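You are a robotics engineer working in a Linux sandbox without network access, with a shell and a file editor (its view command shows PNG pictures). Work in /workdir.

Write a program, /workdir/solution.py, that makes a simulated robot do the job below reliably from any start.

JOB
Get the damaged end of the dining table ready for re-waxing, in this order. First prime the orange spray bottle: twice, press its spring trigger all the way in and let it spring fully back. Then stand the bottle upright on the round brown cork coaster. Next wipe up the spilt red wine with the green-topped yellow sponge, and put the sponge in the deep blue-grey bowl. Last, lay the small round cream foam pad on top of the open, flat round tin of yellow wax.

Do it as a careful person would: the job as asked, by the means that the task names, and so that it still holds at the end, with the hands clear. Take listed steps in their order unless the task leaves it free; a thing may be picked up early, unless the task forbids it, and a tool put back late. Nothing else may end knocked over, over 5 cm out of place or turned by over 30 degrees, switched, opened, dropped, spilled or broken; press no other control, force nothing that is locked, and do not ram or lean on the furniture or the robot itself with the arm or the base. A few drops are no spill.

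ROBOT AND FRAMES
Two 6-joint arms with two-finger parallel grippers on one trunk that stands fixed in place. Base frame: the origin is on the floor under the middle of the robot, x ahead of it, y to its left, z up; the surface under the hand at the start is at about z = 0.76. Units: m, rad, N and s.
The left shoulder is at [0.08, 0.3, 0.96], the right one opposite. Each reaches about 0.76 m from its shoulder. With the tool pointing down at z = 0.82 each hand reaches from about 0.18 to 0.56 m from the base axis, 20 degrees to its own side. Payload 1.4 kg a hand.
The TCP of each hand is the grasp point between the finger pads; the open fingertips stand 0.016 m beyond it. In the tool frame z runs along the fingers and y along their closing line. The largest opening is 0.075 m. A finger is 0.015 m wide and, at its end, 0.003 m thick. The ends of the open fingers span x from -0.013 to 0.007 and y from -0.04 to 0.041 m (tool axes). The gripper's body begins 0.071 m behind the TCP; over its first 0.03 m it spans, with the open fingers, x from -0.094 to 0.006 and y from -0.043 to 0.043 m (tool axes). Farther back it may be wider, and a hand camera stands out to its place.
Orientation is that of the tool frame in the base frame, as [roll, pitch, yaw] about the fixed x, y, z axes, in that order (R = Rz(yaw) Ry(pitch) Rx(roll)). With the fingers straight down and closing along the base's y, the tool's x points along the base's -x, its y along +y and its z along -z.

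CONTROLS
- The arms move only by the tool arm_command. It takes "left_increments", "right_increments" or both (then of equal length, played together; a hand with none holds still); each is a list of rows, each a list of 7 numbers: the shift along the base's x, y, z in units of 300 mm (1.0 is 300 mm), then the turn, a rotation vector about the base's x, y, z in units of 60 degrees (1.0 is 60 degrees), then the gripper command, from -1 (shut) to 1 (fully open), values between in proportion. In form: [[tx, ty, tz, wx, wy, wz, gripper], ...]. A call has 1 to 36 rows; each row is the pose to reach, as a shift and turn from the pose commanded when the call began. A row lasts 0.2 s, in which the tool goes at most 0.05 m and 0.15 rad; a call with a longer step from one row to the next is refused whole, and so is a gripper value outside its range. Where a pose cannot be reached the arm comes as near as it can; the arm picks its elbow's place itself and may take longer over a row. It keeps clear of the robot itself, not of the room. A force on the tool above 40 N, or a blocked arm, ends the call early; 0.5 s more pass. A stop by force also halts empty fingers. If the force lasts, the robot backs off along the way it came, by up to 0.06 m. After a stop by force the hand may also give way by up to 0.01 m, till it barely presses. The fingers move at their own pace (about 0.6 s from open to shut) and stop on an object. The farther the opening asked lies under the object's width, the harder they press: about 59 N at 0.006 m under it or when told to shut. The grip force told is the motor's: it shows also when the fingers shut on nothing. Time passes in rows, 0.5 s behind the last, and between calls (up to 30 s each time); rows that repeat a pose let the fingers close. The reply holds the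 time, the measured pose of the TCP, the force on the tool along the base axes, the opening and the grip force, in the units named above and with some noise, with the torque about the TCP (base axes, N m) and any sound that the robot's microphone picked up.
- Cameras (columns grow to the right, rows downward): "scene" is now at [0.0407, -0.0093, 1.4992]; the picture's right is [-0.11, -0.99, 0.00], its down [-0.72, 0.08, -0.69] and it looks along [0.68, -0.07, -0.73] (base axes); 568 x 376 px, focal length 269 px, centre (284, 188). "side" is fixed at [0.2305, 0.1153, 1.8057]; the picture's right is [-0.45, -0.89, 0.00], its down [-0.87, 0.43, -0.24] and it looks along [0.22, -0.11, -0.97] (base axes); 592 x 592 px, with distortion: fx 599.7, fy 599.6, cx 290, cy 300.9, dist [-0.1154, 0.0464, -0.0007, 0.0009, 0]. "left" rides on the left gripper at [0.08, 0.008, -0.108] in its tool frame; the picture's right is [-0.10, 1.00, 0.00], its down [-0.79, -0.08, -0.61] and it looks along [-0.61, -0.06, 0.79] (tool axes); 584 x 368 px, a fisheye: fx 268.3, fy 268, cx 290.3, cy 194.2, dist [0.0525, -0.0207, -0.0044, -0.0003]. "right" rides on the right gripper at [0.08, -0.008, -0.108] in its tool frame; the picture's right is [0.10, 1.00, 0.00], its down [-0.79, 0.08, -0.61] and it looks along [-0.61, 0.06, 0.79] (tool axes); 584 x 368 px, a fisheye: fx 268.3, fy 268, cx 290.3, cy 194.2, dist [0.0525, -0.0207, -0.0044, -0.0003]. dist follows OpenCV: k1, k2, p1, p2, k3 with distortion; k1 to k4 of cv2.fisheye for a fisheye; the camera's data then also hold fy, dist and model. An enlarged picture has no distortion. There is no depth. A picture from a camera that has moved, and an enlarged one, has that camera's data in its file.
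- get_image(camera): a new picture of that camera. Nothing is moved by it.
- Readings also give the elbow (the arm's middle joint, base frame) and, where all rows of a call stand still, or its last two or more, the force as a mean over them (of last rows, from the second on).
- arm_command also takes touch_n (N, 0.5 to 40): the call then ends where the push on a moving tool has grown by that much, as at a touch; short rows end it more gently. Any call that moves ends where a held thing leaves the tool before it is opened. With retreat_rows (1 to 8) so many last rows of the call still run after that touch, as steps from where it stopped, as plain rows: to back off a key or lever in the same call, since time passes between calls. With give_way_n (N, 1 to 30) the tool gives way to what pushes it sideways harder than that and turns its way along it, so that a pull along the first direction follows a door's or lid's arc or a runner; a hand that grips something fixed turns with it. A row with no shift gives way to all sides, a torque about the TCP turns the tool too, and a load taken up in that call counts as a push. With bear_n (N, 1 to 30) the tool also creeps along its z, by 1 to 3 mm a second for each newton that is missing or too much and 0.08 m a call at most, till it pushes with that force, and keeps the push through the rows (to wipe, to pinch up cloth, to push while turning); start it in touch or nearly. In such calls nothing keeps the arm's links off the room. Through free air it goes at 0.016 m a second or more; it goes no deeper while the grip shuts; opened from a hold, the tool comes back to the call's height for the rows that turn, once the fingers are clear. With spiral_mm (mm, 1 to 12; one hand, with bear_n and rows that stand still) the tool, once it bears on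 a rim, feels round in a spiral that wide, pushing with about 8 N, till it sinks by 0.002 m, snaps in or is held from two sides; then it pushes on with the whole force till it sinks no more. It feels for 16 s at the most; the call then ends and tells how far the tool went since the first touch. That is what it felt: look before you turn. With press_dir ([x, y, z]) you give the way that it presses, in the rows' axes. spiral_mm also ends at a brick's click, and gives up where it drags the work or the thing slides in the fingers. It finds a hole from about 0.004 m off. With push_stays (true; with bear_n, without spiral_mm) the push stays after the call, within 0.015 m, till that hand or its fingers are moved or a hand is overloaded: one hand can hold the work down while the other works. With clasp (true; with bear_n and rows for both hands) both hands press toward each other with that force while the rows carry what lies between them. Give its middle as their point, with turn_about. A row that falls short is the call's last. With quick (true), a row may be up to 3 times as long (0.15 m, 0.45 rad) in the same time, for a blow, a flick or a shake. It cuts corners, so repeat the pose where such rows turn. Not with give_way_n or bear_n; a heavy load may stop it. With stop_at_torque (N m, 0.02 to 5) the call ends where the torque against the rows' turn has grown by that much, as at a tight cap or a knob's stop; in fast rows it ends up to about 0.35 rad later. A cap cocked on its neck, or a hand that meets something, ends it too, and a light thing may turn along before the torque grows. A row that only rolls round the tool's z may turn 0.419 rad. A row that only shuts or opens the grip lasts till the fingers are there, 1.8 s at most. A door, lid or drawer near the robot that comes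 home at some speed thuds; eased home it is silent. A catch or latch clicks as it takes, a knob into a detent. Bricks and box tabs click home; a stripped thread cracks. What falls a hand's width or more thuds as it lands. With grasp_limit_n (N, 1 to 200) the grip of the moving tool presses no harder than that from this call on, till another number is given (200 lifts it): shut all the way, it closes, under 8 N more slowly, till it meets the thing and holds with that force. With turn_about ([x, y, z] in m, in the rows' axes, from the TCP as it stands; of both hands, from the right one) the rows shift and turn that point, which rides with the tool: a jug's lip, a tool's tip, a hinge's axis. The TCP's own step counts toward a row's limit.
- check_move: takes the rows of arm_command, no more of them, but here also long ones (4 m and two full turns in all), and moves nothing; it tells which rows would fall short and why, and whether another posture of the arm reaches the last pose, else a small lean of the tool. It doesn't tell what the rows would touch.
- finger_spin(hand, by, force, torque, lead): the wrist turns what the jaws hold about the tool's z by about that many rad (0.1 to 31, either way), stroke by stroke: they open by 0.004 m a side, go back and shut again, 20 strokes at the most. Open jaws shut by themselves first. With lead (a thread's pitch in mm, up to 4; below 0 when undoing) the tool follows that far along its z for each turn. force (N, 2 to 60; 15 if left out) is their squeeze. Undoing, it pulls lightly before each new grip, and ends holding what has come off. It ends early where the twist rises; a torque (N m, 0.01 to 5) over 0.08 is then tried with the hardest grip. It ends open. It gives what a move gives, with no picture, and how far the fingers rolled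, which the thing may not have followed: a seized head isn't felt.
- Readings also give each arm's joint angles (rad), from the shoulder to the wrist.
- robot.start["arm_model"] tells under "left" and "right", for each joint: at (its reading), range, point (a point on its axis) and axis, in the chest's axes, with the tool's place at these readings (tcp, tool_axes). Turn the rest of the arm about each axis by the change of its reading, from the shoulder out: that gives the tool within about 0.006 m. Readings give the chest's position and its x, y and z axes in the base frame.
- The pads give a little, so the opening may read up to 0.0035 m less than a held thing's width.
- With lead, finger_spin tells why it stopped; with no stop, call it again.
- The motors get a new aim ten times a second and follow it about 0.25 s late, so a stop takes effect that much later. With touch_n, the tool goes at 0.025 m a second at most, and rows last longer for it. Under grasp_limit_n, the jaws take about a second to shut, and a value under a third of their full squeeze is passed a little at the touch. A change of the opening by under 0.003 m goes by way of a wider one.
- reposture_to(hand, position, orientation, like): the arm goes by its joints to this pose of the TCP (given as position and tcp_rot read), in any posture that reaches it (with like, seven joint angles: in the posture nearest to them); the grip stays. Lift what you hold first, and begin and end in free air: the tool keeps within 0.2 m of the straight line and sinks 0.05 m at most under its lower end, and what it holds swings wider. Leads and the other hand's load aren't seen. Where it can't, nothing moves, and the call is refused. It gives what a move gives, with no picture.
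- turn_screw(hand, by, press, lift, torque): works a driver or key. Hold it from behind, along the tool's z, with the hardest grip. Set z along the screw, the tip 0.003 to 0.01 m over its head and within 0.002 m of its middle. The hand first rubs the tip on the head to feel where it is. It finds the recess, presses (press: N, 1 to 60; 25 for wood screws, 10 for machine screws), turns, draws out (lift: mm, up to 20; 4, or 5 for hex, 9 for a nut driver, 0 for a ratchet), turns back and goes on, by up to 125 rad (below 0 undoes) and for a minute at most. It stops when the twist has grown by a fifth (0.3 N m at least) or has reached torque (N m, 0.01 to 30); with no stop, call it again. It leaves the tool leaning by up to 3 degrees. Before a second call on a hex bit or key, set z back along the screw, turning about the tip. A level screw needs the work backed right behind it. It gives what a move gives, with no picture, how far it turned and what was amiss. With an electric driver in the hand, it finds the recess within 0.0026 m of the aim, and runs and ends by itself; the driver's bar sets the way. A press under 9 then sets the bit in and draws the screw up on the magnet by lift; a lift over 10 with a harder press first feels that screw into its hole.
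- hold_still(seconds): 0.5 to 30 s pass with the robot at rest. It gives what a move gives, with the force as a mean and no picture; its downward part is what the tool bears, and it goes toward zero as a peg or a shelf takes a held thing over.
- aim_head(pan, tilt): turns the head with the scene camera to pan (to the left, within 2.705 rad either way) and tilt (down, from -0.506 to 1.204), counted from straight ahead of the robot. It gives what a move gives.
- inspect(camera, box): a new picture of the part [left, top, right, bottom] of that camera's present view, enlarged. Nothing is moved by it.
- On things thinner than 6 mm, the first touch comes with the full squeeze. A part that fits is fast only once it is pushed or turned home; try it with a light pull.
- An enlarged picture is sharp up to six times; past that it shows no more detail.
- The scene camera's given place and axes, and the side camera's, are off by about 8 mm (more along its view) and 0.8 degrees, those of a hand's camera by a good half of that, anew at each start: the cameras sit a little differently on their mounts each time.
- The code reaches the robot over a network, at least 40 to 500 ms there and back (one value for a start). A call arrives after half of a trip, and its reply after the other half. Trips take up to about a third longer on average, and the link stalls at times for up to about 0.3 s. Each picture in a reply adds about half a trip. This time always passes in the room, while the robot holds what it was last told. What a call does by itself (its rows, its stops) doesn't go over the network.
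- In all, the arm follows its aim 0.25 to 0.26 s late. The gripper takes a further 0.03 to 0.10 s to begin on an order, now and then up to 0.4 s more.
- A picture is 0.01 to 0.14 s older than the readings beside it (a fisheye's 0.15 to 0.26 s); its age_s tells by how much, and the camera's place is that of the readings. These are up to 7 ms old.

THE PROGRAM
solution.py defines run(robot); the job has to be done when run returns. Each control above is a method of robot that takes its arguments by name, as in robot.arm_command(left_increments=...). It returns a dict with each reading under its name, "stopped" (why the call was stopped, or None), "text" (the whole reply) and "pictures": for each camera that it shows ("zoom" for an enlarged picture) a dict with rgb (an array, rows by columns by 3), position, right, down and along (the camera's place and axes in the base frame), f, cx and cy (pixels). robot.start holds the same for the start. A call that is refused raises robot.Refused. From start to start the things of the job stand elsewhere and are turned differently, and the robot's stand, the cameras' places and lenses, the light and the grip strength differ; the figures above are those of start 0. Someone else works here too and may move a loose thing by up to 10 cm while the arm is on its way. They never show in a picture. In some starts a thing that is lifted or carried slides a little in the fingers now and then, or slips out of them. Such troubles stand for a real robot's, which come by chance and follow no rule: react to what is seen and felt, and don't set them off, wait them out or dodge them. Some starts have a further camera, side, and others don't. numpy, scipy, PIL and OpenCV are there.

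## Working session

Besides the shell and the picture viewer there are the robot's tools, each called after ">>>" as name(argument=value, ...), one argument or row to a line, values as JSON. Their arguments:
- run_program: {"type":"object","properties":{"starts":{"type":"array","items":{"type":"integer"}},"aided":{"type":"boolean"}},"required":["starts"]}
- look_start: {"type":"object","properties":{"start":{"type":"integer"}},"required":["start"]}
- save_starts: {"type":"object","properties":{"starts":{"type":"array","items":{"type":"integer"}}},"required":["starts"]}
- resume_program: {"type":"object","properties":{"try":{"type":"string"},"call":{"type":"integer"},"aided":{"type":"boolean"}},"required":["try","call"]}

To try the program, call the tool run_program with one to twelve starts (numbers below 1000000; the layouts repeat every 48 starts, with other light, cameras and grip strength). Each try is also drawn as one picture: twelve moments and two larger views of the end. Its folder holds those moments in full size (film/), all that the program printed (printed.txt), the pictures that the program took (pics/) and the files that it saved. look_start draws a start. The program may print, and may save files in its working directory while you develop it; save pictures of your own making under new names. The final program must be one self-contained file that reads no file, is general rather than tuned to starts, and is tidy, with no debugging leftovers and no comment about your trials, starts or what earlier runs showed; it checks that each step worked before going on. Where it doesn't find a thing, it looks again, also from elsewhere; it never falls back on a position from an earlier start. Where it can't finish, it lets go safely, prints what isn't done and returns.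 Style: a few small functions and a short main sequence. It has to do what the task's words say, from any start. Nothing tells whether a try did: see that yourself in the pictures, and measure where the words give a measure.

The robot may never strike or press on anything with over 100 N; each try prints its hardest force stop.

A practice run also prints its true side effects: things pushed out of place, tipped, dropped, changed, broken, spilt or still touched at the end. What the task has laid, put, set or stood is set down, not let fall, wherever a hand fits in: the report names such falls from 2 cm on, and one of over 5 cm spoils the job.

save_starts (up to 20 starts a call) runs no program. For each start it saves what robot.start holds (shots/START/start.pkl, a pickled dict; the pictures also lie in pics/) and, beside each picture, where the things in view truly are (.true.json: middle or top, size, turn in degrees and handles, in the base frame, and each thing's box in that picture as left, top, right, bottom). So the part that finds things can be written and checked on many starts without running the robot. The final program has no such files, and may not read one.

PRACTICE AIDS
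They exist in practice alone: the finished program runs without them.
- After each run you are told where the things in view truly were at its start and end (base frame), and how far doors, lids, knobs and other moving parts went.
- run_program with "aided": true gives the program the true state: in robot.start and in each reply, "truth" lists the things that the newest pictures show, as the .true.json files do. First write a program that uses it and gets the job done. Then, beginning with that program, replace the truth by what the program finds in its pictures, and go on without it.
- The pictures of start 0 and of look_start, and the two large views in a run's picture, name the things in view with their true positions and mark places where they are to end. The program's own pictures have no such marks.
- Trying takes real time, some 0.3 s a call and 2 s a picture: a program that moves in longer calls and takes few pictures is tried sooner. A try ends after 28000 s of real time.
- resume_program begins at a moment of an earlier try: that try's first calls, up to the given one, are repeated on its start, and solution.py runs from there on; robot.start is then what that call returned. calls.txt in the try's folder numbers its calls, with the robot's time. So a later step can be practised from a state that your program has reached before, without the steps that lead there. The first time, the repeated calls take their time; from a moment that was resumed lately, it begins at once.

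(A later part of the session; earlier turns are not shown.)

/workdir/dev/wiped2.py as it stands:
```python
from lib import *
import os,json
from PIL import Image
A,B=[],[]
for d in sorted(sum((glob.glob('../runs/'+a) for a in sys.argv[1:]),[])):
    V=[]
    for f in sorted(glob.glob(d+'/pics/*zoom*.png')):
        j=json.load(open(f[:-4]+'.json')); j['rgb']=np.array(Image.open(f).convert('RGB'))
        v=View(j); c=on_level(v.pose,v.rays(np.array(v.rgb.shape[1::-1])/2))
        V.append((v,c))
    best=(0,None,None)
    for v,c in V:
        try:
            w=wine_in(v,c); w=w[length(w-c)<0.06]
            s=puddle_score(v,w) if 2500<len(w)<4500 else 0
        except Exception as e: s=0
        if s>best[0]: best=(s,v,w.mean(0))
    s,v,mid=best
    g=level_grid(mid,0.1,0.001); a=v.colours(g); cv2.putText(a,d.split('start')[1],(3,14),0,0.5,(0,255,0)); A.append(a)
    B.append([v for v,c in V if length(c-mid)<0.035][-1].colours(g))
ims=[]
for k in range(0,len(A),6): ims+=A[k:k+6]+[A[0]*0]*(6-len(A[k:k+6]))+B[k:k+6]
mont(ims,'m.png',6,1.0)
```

>>> run_program(
  starts=[372,326,327,328,329,330,331,332,333,334,335,336],
)

```text
start 372: the program ran to its end; ended at 377 s after 222 calls; force stops 0; side effects: none; picture: runs/043_start372/film.png
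truly, at the start (base frame, m): small spray bottle trigger middle [0.457, 0.132, 0.94], turned to -0.0 degrees (shut 0.0, open 20.0); small spray bottle middle [0.428, 0.121, 0.872], turned -159.0 degrees; coaster top [0.624, 0.199, 0.766], turned 160.0 degrees; sponge middle [0.427, -0.108, 0.776]; slop bowl middle [0.422, -0.276, 0.803], turned -94.0 degrees; round foam wax pad middle [0.621, -0.135, 0.772]; furniture wax tin middle [0.587, -0.01, 0.771], turned 79.0 degrees; pepper mill middle [0.595, -0.27, 0.85], turned -180.0 degrees; wax tin lid middle [0.43, -0.47, 0.764], turned 180.0 degrees; salt shaker middle [0.655, -0.29, 0.804], turned -180.0 degrees; coaster middle [0.624, 0.199, 0.763], turned 160.0 degrees; butter dish lid middle [0.615, -0.45, 0.796], turned -90.0 degrees; butter dish middle [0.615, -0.45, 0.768], turned -90.0 degrees; soup spoon middle [0.74, -0.19, 0.769], turned -88.0 degrees; remote off button middle [0.75, -0.408, 0.77], slid to -0.0 (shut 0.0, open 0.002); candle remote middle [0.75, -0.43, 0.764], turned -180.0 degrees
truly, at the end (base frame, m): small spray bottle middle [0.628, 0.202, 0.878], turned -180.0 degrees; coaster top [0.624, 0.199, 0.766], turned 160.0 degrees; sponge middle [0.427, -0.277, 0.797]; slop bowl middle [0.422, -0.276, 0.803], turned -94.0 degrees; round foam wax pad middle [0.593, -0.008, 0.792]; furniture wax tin middle [0.587, -0.01, 0.771], turned 79.0 degrees
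truly, parts that move: small spray bottle trigger turns from 0 (shut) to 20 (open) degrees: -0 at the start, -0 to 20 on the way, -0 at the end; remote off button slides from 0 (shut) to 2 (open) mm: -0 at the start, -0 to -0 on the way, -0 at the end
The job is done.

start 326: the program ran to its end; ended at 476 s after 252 calls; force stops 0; side effects: none; picture: runs/043_start326/film.png
truly, at the start (base frame, m): small spray bottle trigger middle [0.331, 0.15, 0.94], turned to -0.0 degrees (shut 0.0, open 20.0); small spray bottle middle [0.337, 0.12, 0.872], turned -79.0 degrees; coaster top [0.61, 0.137, 0.766], turned -30.0 degrees; sponge middle [0.478, -0.102, 0.776]; slop bowl middle [0.413, -0.283, 0.803], turned 66.0 degrees; round foam wax pad middle [0.632, -0.141, 0.772]; furniture wax tin middle [0.66, 0.0, 0.771], turned 2.0 degrees; pepper mill middle [0.595, -0.27, 0.85], turned -180.0 degrees; wax tin lid middle [0.43, -0.47, 0.764], turned 180.0 degrees; salt shaker middle [0.655, -0.29, 0.804], turned -180.0 degrees; butter dish lid middle [0.615, -0.45, 0.796], turned -90.0 degrees; butter dish middle [0.615, -0.45, 0.768], turned -90.0 degrees; coaster middle [0.61, 0.137, 0.763], turned -30.0 degrees; soup spoon middle [0.74, -0.19, 0.769], turned -88.0 degrees; remote off button middle [0.75, -0.408, 0.77], slid to -0.0 (shut 0.0, open 0.002); remote dim button middle [0.75, -0.431, 0.77], slid to -0.0 (shut 0.0, open 0.002)
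truly, at the end (base frame, m): small spray bottle trigger middle [0.57, 0.147, 0.946], turned to -0.0 degrees (shut 0.0, open 20.0); small spray bottle middle [0.6, 0.139, 0.878], turned -15.0 degrees; coaster top [0.61, 0.137, 0.766], turned -30.0 degrees; sponge middle [0.413, -0.284, 0.796]; slop bowl middle [0.413, -0.283, 0.803], turned 66.0 degrees; round foam wax pad middle [0.659, 0.003, 0.792]; furniture wax tin middle [0.66, 0.0, 0.771], turned 2.0 degrees
truly, parts that move: small spray bottle trigger turns from 0 (shut) to 20 (open) degrees: -0 at the start, -0 to 20 on the way, -0 at the end; remote off button slides from 0 (shut) to 2 (open) mm: -0 at the start, -0 to -0 on the way, -0 at the end; remote dim button slides from 0 (shut) to 2 (open) mm: -0 at the start, -0 to -0 on the way, -0 at the end
The job is done.

start 327: the program ran to its end; ended at 376 s after 223 calls; force stops 0; side effects: none; picture: runs/043_start327/film.png
truly, at the start (base frame, m): small spray bottle trigger middle [0.364, 0.242, 0.94], turned to -0.0 degrees (shut 0.0, open 20.0); small spray bottle middle [0.387, 0.221, 0.872], turned -43.0 degrees; coaster top [0.633, 0.192, 0.766], turned -107.0 degrees; sponge middle [0.361, -0.067, 0.776]; slop bowl middle [0.4, -0.238, 0.803], turned 18.0 degrees; round foam wax pad middle [0.652, -0.102, 0.772]; furniture wax tin middle [0.597, 0.058, 0.771], turned -162.0 degrees; wax tin lid middle [0.43, -0.42, 0.764], turned 180.0 degrees; pepper mill middle [0.595, -0.22, 0.85], turned -180.0 degrees; butter dish lid middle [0.615, -0.4, 0.796], turned -90.0 degrees; butter dish middle [0.615, -0.4, 0.768], turned -90.0 degrees; salt shaker middle [0.655, -0.24, 0.804], turned -180.0 degrees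; coaster middle [0.633, 0.192, 0.763], turned -107.0 degrees; remote off button middle [0.75, -0.358, 0.77], slid to -0.0 (shut 0.0, open 0.002); remote dim button middle [0.75, -0.381, 0.77], slid to -0.0 (shut 0.0, open 0.002); candle remote middle [0.75, -0.38, 0.764], turned -180.0 degrees
truly, at the end (base frame, m): small spray bottle trigger middle [0.594, 0.203, 0.946], turned to -0.0 degrees (shut 0.0, open 20.0); small spray bottle middle [0.624, 0.196, 0.878], turned -13.0 degrees; coaster top [0.633, 0.192, 0.766], turned -107.0 degrees; sponge middle [0.402, -0.239, 0.796]; slop bowl middle [0.4, -0.238, 0.803], turned 18.0 degrees; round foam wax pad middle [0.597, 0.06, 0.792]; furniture wax tin middle [0.597, 0.058, 0.771], turned -162.0 degrees
truly, parts that move: small spray bottle trigger turns from 0 (shut) to 20 (open) degrees: -0 at the start, -0 to 20 on the way, -0 at the end; remote off button slides from 0 (shut) to 2 (open) mm: -0 at the start, -0 to -0 on the way, -0 at the end; remote dim button slides from 0 (shut) to 2 (open) mm: -0 at the start, -0 to -0 on the way, -0 at the end
The job is done.

start 328: the program ran to its end; ended at 543 s after 304 calls; force stops 0; side effects: none; picture: runs/043_start328/film.png
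truly, at the start (base frame, m): small spray bottle trigger middle [0.363, -0.207, 0.94], turned to -0.0 degrees (shut 0.0, open 20.0); small spray bottle middle [0.347, -0.181, 0.872], turned 120.0 degrees; coaster top [0.519, -0.314, 0.766], turned 157.0 degrees; sponge middle [0.291, -0.44, 0.776]; slop bowl middle [0.075, -0.519, 0.803], turned 128.0 degrees; round foam wax pad middle [0.4, -0.527, 0.772]; furniture wax tin middle [0.44, -0.419, 0.771], turned 144.0 degrees; coaster middle [0.519, -0.314, 0.763], turned 157.0 degrees; water jug middle [0.721, -0.424, 0.865], turned -25.0 degrees; pepper mill middle [0.23, -0.612, 0.85], turned 135.0 degrees; soup spoon middle [0.389, -0.658, 0.769], turned -133.0 degrees; salt shaker middle [0.258, -0.668, 0.804], turned 135.0 degrees; soup spoon middle [0.431, -0.7, 0.769], turned -135.0 degrees
truly, at the end (base frame, m): small spray bottle middle [0.536, -0.321, 0.878], turned 179.0 degrees; coaster top [0.52, -0.314, 0.766], turned 157.0 degrees; sponge middle [0.077, -0.519, 0.796]; slop bowl middle [0.075, -0.519, 0.803], turned 128.0 degrees; round foam wax pad middle [0.438, -0.42, 0.792]; furniture wax tin middle [0.44, -0.419, 0.771], turned 144.0 degrees
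truly, parts that move: small spray bottle trigger turns from 0 (shut) to 20 (open) degrees: -0 at the start, -0 to 20 on the way, -0 at the end; remote off button slides from 0 (shut) to 2 (open) mm: -0 at the start, -0 to -0 on the way, -0 at the end; remote dim button slides from 0 (shut) to 2 (open) mm: -0 at the start, -0 to -0 on the way, -0 at the end
The job is done.

start 329: the program ran to its end; ended at 587 s after 273 calls; force stops 0; side effects: none; picture: runs/043_start329/film.png
truly, at the start (base frame, m): small spray bottle trigger middle [0.171, 0.509, 0.94], turned to -0.0 degrees (shut 0.0, open 20.0); small spray bottle middle [0.2, 0.502, 0.872], turned -14.0 degrees; coaster top [0.327, 0.421, 0.766], turned 135.0 degrees; sponge middle [0.325, 0.161, 0.776]; slop bowl middle [0.499, 0.046, 0.803], turned 129.0 degrees; round foam wax pad middle [0.502, 0.29, 0.772]; furniture wax tin middle [0.497, 0.514, 0.771], turned 108.0 degrees; coaster middle [0.327, 0.421, 0.763], turned 135.0 degrees; pepper mill middle [0.576, 0.194, 0.85], turned -135.0 degrees; salt shaker middle [0.633, 0.223, 0.804], turned -135.0 degrees; soup spoon middle [0.622, 0.354, 0.769], turned -43.0 degrees; soup spoon middle [0.665, 0.396, 0.769], turned -45.0 degrees; wax tin lid middle [0.601, -0.064, 0.764], turned -135.0 degrees; dinner fork middle [0.708, 0.433, 0.767], turned -44.0 degrees; water jug middle [0.389, 0.686, 0.865], turned 65.0 degrees; dinner fork middle [0.737, 0.461, 0.767], turned -47.0 degrees
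truly, at the end (base frame, m): small spray bottle trigger middle [0.285, 0.432, 0.946], turned to -0.0 degrees (shut 0.0, open 20.0); small spray bottle middle [0.314, 0.423, 0.878], turned -18.0 degrees; coaster top [0.328, 0.421, 0.766], turned 135.0 degrees; sponge middle [0.499, 0.038, 0.796]; slop bowl middle [0.502, 0.04, 0.803], turned 119.0 degrees; round foam wax pad middle [0.498, 0.516, 0.792]; furniture wax tin middle [0.497, 0.514, 0.771], turned 108.0 degrees
truly, parts that move: small spray bottle trigger turns from 0 (shut) to 20 (open) degrees: -0 at the start, -0 to 20 on the way, -0 at the end; remote off button slides from 0 (shut) to 2 (open) mm: -0 at the start, -0 to -0 on the way, -0 at the end; remote dim button slides from 0 (shut) to 2 (open) mm: -0 at the start, -0 to -0 on the way, -0 at the end; remote on button slides from 0 (shut) to 2 (open) mm: -0 at the start, -0 to -0 on the way, -0 at the end
The job is done.

start 330: the program ran to its end; ended at 398 s after 233 calls; force stops 0; side effects: none; picture: runs/043_start330/film.png
truly, at the start (base frame, m): small spray bottle trigger middle [0.437, 0.256, 0.94], turned to -0.0 degrees (shut 0.0, open 20.0); small spray bottle middle [0.406, 0.258, 0.872], turned 176.0 degrees; coaster top [0.602, 0.239, 0.766], turned -53.0 degrees; sponge middle [0.374, -0.081, 0.776]; slop bowl middle [0.418, -0.253, 0.803], turned 163.0 degrees; round foam wax pad middle [0.606, -0.098, 0.772]; furniture wax tin middle [0.681, 0.086, 0.771], turned -16.0 degrees; wax tin lid middle [0.43, -0.42, 0.764], turned 180.0 degrees; coaster middle [0.602, 0.239, 0.763], turned -53.0 degrees; pepper mill middle [0.595, -0.22, 0.85], turned -180.0 degrees; butter dish lid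 middle [0.615, -0.4, 0.796], turned -90.0 degrees; butter dish middle [0.615, -0.4, 0.768], turned -90.0 degrees; salt shaker middle [0.655, -0.24, 0.804], turned -180.0 degrees; water jug middle [0.81, 0.26, 0.865], turned 20.0 degrees; remote off button middle [0.75, -0.358, 0.77], slid to -0.0 (shut 0.0, open 0.002); remote dim button middle [0.75, -0.381, 0.77], slid to -0.0 (shut 0.0, open 0.002)
truly, at the end (base frame, m): small spray bottle trigger middle [0.638, 0.248, 0.946], turned to -0.0 degrees (shut 0.0, open 20.0); small spray bottle middle [0.608, 0.25, 0.878], turned 176.0 degrees; coaster top [0.602, 0.239, 0.766], turned -53.0 degrees; sponge middle [0.419, -0.252, 0.796]; slop bowl middle [0.418, -0.253, 0.803], turned 163.0 degrees; round foam wax pad middle [0.677, 0.087, 0.792]; furniture wax tin middle [0.681, 0.086, 0.771], turned -16.0 degrees
truly, parts that move: small spray bottle trigger turns from 0 (shut) to 20 (open) degrees: -0 at the start, -0 to 20 on the way, -0 at the end; remote off button slides from 0 (shut) to 2 (open) mm: -0 at the start, -0 to -0 on the way, -0 at the end; remote dim button slides from 0 (shut) to 2 (open) mm: -0 at the start, -0 to -0 on the way, -0 at the end; remote on button slides from 0 (shut) to 2 (open) mm: -0 at the start, -0 to -0 on the way, -0 at the end
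The job is done.

start 331: the program ran to its end; ended at 422 s after 258 calls; force stops 0; side effects: none; picture: runs/043_start331/film.png
truly, at the start (base frame, m): small spray bottle trigger middle [0.331, 0.185, 0.94], turned to -0.0 degrees (shut 0.0, open 20.0); small spray bottle middle [0.329, 0.216, 0.872], turned 94.0 degrees; coaster top [0.622, 0.222, 0.766], turned -47.0 degrees; sponge middle [0.445, -0.085, 0.776]; slop bowl middle [0.39, -0.263, 0.803], turned -94.0 degrees; round foam wax pad middle [0.619, -0.036, 0.772]; furniture wax tin middle [0.73, 0.082, 0.771], turned -174.0 degrees; wax tin lid middle [0.43, -0.42, 0.764], turned 180.0 degrees; pepper mill middle [0.595, -0.22, 0.85], turned -180.0 degrees; butter dish lid middle [0.615, -0.4, 0.796], turned -90.0 degrees; butter dish middle [0.615, -0.4, 0.768], turned -90.0 degrees; coaster middle [0.622, 0.222, 0.763], turned -47.0 degrees; salt shaker middle [0.655, -0.24, 0.804], turned -180.0 degrees; remote off button middle [0.75, -0.358, 0.77], slid to -0.0 (shut 0.0, open 0.002); remote dim button middle [0.75, -0.381, 0.77], slid to -0.0 (shut 0.0, open 0.002); candle remote middle [0.75, -0.38, 0.764], turned -180.0 degrees
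truly, at the end (base frame, m): small spray bottle trigger middle [0.657, 0.209, 0.946], turned to -0.0 degrees (shut 0.0, open 20.0); small spray bottle middle [0.627, 0.215, 0.878], turned 168.0 degrees; coaster top [0.622, 0.222, 0.766], turned -47.0 degrees; sponge middle [0.391, -0.265, 0.796]; slop bowl middle [0.39, -0.263, 0.803], turned -94.0 degrees; round foam wax pad middle [0.731, 0.08, 0.792]; furniture wax tin middle [0.73, 0.082, 0.771], turned -174.0 degrees
truly, parts that move: small spray bottle trigger turns from 0 (shut) to 20 (open) degrees: -0 at the start, -0 to 20 on the way, -0 at the end; remote off button slides from 0 (shut) to 2 (open) mm: -0 at the start, -0 to -0 on the way, -0 at the end; remote dim button slides from 0 (shut) to 2 (open) mm: -0 at the start, -0 to -0 on the way, -0 at the end; remote on button slides from 0 (shut) to 2 (open) mm: -0 at the start, -0 to -0 on the way, -0 at the end
The job is done.

start 332: the program ran to its end; ended at 434 s after 256 calls; force stops 0; side effects: none; picture: runs/043_start332/film.png
truly, at the start (base frame, m): small spray bottle trigger middle [0.36, 0.204, 0.94], turned to -0.0 degrees (shut 0.0, open 20.0); small spray bottle middle [0.372, 0.232, 0.872], turned 67.0 degrees; coaster top [0.596, 0.197, 0.766], turned 87.0 degrees; sponge middle [0.479, -0.062, 0.776]; slop bowl middle [0.382, -0.232, 0.803], turned -179.0 degrees; round foam wax pad middle [0.626, -0.12, 0.772]; furniture wax tin middle [0.748, 0.075, 0.771], turned 33.0 degrees; wax tin lid middle [0.43, -0.42, 0.764], turned 180.0 degrees; coaster middle [0.596, 0.197, 0.763], turned 87.0 degrees; pepper mill middle [0.595, -0.22, 0.85], turned -180.0 degrees; butter dish lid middle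 [0.615, -0.4, 0.796], turned -90.0 degrees; butter dish middle [0.615, -0.4, 0.768], turned -90.0 degrees; salt shaker middle [0.655, -0.24, 0.804], turned -180.0 degrees; water jug middle [0.81, 0.26, 0.865], turned 20.0 degrees; remote off button middle [0.75, -0.358, 0.77], slid to -0.0 (shut 0.0, open 0.002); remote dim button middle [0.75, -0.381, 0.77], slid to -0.0 (shut 0.0, open 0.002)
truly, at the end (base frame, m): small spray bottle trigger middle [0.556, 0.195, 0.946], turned to -0.0 degrees (shut 0.0, open 20.0); small spray bottle middle [0.587, 0.195, 0.878], turned 0.0 degrees; coaster top [0.597, 0.197, 0.766], turned 87.0 degrees; sponge middle [0.387, -0.232, 0.797]; slop bowl middle [0.382, -0.232, 0.803], turned -179.0 degrees; round foam wax pad middle [0.746, 0.08, 0.792]; furniture wax tin middle [0.748, 0.075, 0.771], turned 33.0 degrees
truly, parts that move: small spray bottle trigger turns from 0 (shut) to 20 (open) degrees: -0 at the start, -0 to 20 on the way, -0 at the end; remote off button slides from 0 (shut) to 2 (open) mm: -0 at the start, -0 to -0 on the way, -0 at the end; remote dim button slides from 0 (shut) to 2 (open) mm: -0 at the start, -0 to -0 on the way, -0 at the end; remote on button slides from 0 (shut) to 2 (open) mm: -0 at the start, -0 to -0 on the way, -0 at the end
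The job is done.

start 333: the program ran to its end; ended at 444 s after 261 calls; force stops 0; side effects: none; picture: runs/043_start333/film.png
truly, at the start (base frame, m): small spray bottle trigger middle [0.375, 0.128, 0.94], turned to -0.0 degrees (shut 0.0, open 20.0); small spray bottle middle [0.384, 0.157, 0.872], turned 73.0 degrees; coaster top [0.602, 0.218, 0.766], turned 6.0 degrees; sponge middle [0.556, -0.099, 0.776]; slop bowl middle [0.447, -0.277, 0.803], turned 75.0 degrees; round foam wax pad middle [0.712, -0.193, 0.772]; furniture wax tin middle [0.612, 0.079, 0.771], turned 29.0 degrees; wax tin lid middle [0.48, -0.47, 0.764], turned 180.0 degrees; coaster middle [0.602, 0.218, 0.763], turned 6.0 degrees; pepper mill middle [0.645, -0.27, 0.85], turned -180.0 degrees; salt shaker middle [0.705, -0.29, 0.804], turned -180.0 degrees; butter dish lid middle [0.665, -0.45, 0.796], turned -90.0 degrees; butter dish middle [0.665, -0.45, 0.768], turned -90.0 degrees; soup spoon middle [0.79, -0.19, 0.769], turned -88.0 degrees; candle remote middle [0.8, -0.43, 0.764], turned -180.0 degrees
truly, at the end (base frame, m): small spray bottle trigger middle [0.565, 0.223, 0.946], turned to -0.0 degrees (shut 0.0, open 20.0); small spray bottle middle [0.596, 0.222, 0.878], turned -1.0 degrees; coaster top [0.602, 0.218, 0.766], turned 6.0 degrees; sponge middle [0.446, -0.275, 0.796]; slop bowl middle [0.447, -0.277, 0.803], turned 75.0 degrees; round foam wax pad middle [0.614, 0.083, 0.792]; furniture wax tin middle [0.612, 0.079, 0.771], turned 29.0 degrees
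truly, parts that move: small spray bottle trigger turns from 0 (shut) to 20 (open) degrees: -0 at the start, -0 to 20 on the way, -0 at the end; remote off button slides from 0 (shut) to 2 (open) mm: -0 at the start, -0 to -0 on the way, -0 at the end; remote dim button slides from 0 (shut) to 2 (open) mm: -0 at the start, -0 to -0 on the way, -0 at the end; remote on button slides from 0 (shut) to 2 (open) mm: -0 at the start, -0 to -0 on the way, -0 at the end
The job is done.

start 334: the program ran to its end; ended at 379 s after 226 calls; force stops 0; side effects: none; picture: runs/043_start334/film.png
truly, at the start (base frame, m): small spray bottle trigger middle [0.414, 0.234, 0.94], turned to -0.0 degrees (shut 0.0, open 20.0); small spray bottle middle [0.435, 0.212, 0.872], turned -46.0 degrees; coaster top [0.557, 0.22, 0.766], turned -176.0 degrees; sponge middle [0.398, -0.11, 0.776]; slop bowl middle [0.322, -0.281, 0.803], turned -92.0 degrees; round foam wax pad middle [0.547, -0.143, 0.772]; furniture wax tin middle [0.552, 0.047, 0.771], turned 23.0 degrees; pepper mill middle [0.545, -0.27, 0.85], turned -180.0 degrees; wax tin lid middle [0.38, -0.47, 0.764], turned 180.0 degrees; salt shaker middle [0.605, -0.29, 0.804], turned -180.0 degrees; butter dish lid middle [0.565, -0.45, 0.796], turned -90.0 degrees; butter dish middle [0.565, -0.45, 0.768], turned -90.0 degrees; coaster middle [0.557, 0.22, 0.763], turned -176.0 degrees; soup spoon middle [0.69, -0.19, 0.769], turned -88.0 degrees; candle remote middle [0.7, -0.43, 0.764], turned -180.0 degrees; soup spoon middle [0.75, -0.19, 0.769], turned -90.0 degrees
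truly, at the end (base frame, m): small spray bottle trigger middle [0.523, 0.249, 0.946], turned to -0.0 degrees (shut 0.0, open 20.0); small spray bottle middle [0.545, 0.227, 0.878], turned -44.0 degrees; coaster top [0.557, 0.22, 0.766], turned -176.0 degrees; sponge middle [0.324, -0.281, 0.796]; slop bowl middle [0.322, -0.281, 0.803], turned -92.0 degrees; round foam wax pad middle [0.552, 0.049, 0.792]; furniture wax tin middle [0.553, 0.051, 0.771], turned 23.0 degrees
truly, parts that move: small spray bottle trigger turns from 0 (shut) to 20 (open) degrees: -0 at the start, -0 to 20 on the way, -0 at the end
The job is done.

start 335: the program ran to its end; ended at 451 s after 226 calls; force stops 0; side effects: none; picture: runs/043_start335/film.png
truly, at the start (base frame, m): small spray bottle trigger middle [0.473, 0.194, 0.94], turned to -0.0 degrees (shut 0.0, open 20.0); small spray bottle middle [0.488, 0.221, 0.872], turned 62.0 degrees; coaster top [0.654, 0.262, 0.766], turned 84.0 degrees; sponge middle [0.512, -0.059, 0.776]; slop bowl middle [0.49, -0.229, 0.803], turned -105.0 degrees; round foam wax pad middle [0.638, -0.093, 0.772]; furniture wax tin middle [0.688, 0.083, 0.771], turned 2.0 degrees; wax tin lid middle [0.48, -0.42, 0.764], turned 180.0 degrees; pepper mill middle [0.645, -0.22, 0.85], turned -180.0 degrees; butter dish lid middle [0.665, -0.4, 0.796], turned -90.0 degrees; butter dish middle [0.665, -0.4, 0.768], turned -90.0 degrees; salt shaker middle [0.705, -0.24, 0.804], turned -180.0 degrees; coaster middle [0.654, 0.262, 0.763], turned 84.0 degrees; candle remote middle [0.8, -0.38, 0.764], turned -180.0 degrees; soup spoon middle [0.79, -0.14, 0.769], turned -88.0 degrees
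truly, at the end (base frame, m): small spray bottle trigger middle [0.616, 0.258, 0.946], turned to -0.0 degrees (shut 0.0, open 20.0); small spray bottle middle [0.646, 0.265, 0.878], turned 13.0 degrees; coaster top [0.654, 0.262, 0.766], turned 84.0 degrees; sponge middle [0.5, -0.236, 0.799]; slop bowl middle [0.49, -0.229, 0.803], turned -105.0 degrees; round foam wax pad middle [0.689, 0.083, 0.792]; furniture wax tin middle [0.688, 0.083, 0.771], turned 2.0 degrees
truly, parts that move: small spray bottle trigger turns from 0 (shut) to 20 (open) degrees: -0 at the start, -0 to 20 on the way, -0 at the end; remote off button slides from 0 (shut) to 2 (open) mm: -0 at the start, -0 to -0 on the way, -0 at the end; remote dim button slides from 0 (shut) to 2 (open) mm: -0 at the start, -0 to -0 on the way, -0 at the end
The job is done.

start 336: the program ran to its end; ended at 483 s after 282 calls; force stops 0; side effects: none; picture: runs/043_start336/film.png
truly, at the start (base frame, m): small spray bottle trigger middle [0.501, 0.241, 0.94], turned to -0.0 degrees (shut 0.0, open 20.0); small spray bottle middle [0.49, 0.212, 0.872], turned -111.0 degrees; coaster top [0.619, 0.26, 0.766], turned -125.0 degrees; sponge middle [0.458, -0.098, 0.776]; slop bowl middle [0.447, -0.268, 0.803], turned -91.0 degrees; round foam wax pad middle [0.706, -0.13, 0.772]; furniture wax tin middle [0.695, 0.097, 0.771], turned -106.0 degrees; wax tin lid middle [0.48, -0.42, 0.764], turned 180.0 degrees; pepper mill middle [0.645, -0.22, 0.85], turned -180.0 degrees; butter dish lid middle [0.665, -0.4, 0.796], turned -90.0 degrees; butter dish middle [0.665, -0.4, 0.768], turned -90.0 degrees; salt shaker middle [0.705, -0.24, 0.804], turned -180.0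 degrees; coaster middle [0.619, 0.26, 0.763], turned -125.0 degrees; remote off button middle [0.8, -0.358, 0.77], slid to -0.0 (shut 0.0, open 0.002); remote dim button middle [0.8, -0.381, 0.77], slid to -0.0 (shut 0.0, open 0.002); candle remote middle [0.8, -0.38, 0.764], turned -180.0 degrees
truly, at the end (base frame, m): small spray bottle trigger middle [0.654, 0.271, 0.946], turned to -0.0 degrees (shut 0.0, open 20.0); small spray bottle middle [0.624, 0.264, 0.878], turned -165.0 degrees; coaster top [0.619, 0.26, 0.766], turned -125.0 degrees; sponge middle [0.446, -0.271, 0.796]; slop bowl middle [0.447, -0.268, 0.803], turned -91.0 degrees; round foam wax pad middle [0.7, 0.1, 0.792]; furniture wax tin middle [0.695, 0.097, 0.771], turned -106.0 degrees
truly, parts that move: small spray bottle trigger turns from 0 (shut) to 20 (open) degrees: -0 at the start, -0 to 20 on the way, -0 at the end; remote off button slides from 0 (shut) to 2 (open) mm: -0 at the start, -0 to -0 on the way, -0 at the end; remote dim button slides from 0 (shut) to 2 (open) mm: -0 at the start, -0 to -0 on the way, -0 at the end; remote on button slides from 0 (shut) to 2 (open) mm: -0 at the start, -0 to -0 on the way, -0 at the end
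Trying to prime the bottle: the trigger did not go all the way in
The job is done.
```

```bash
cd /workdir/dev; cmp ../solution.py final_v4.py && echo final; timeout 550 python3 wiped2.py '043_start*' | tail -15; grep -nE "dbg|peek|open\(|pickle|truth|import " ../solution.py
```

```text
final
2:import contextlib
3:import copy
4:import itertools
5:import re
7:import cv2
8:import numpy as np
9:from scipy import ndimage
10:from scipy.optimize import least_squares
11:from scipy.spatial import cKDTree
12:from scipy.spatial.transform import Rotation
```

View /workdir/dev/m.png

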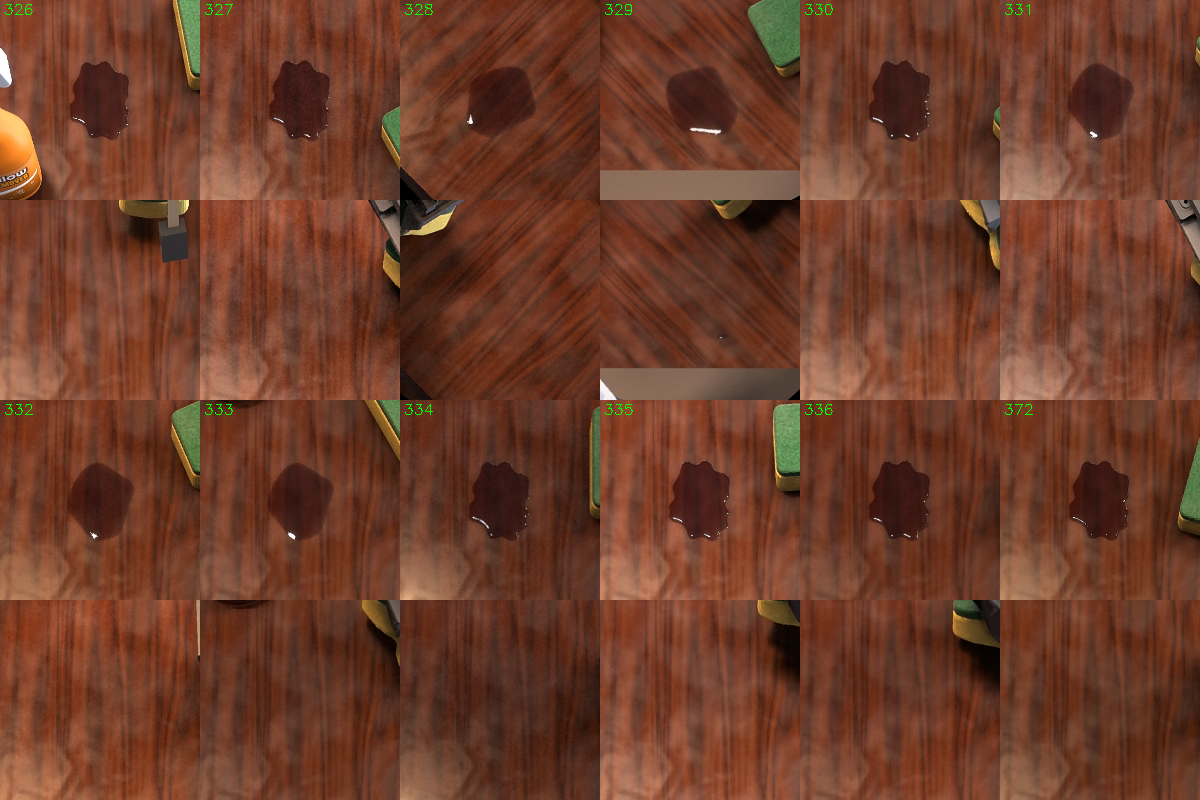

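View /workdir/runs/043_start336/film.png

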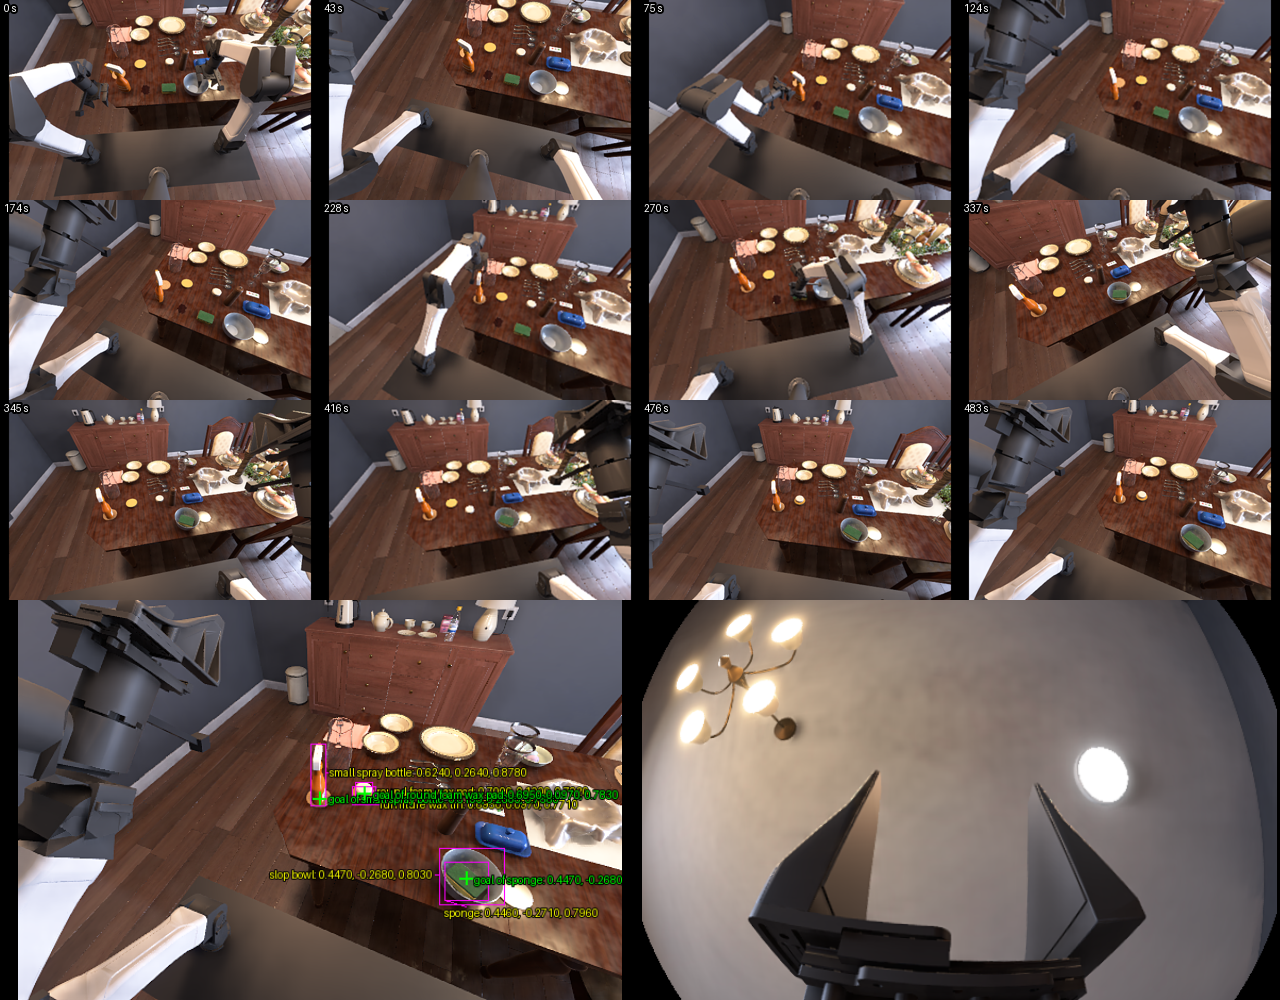

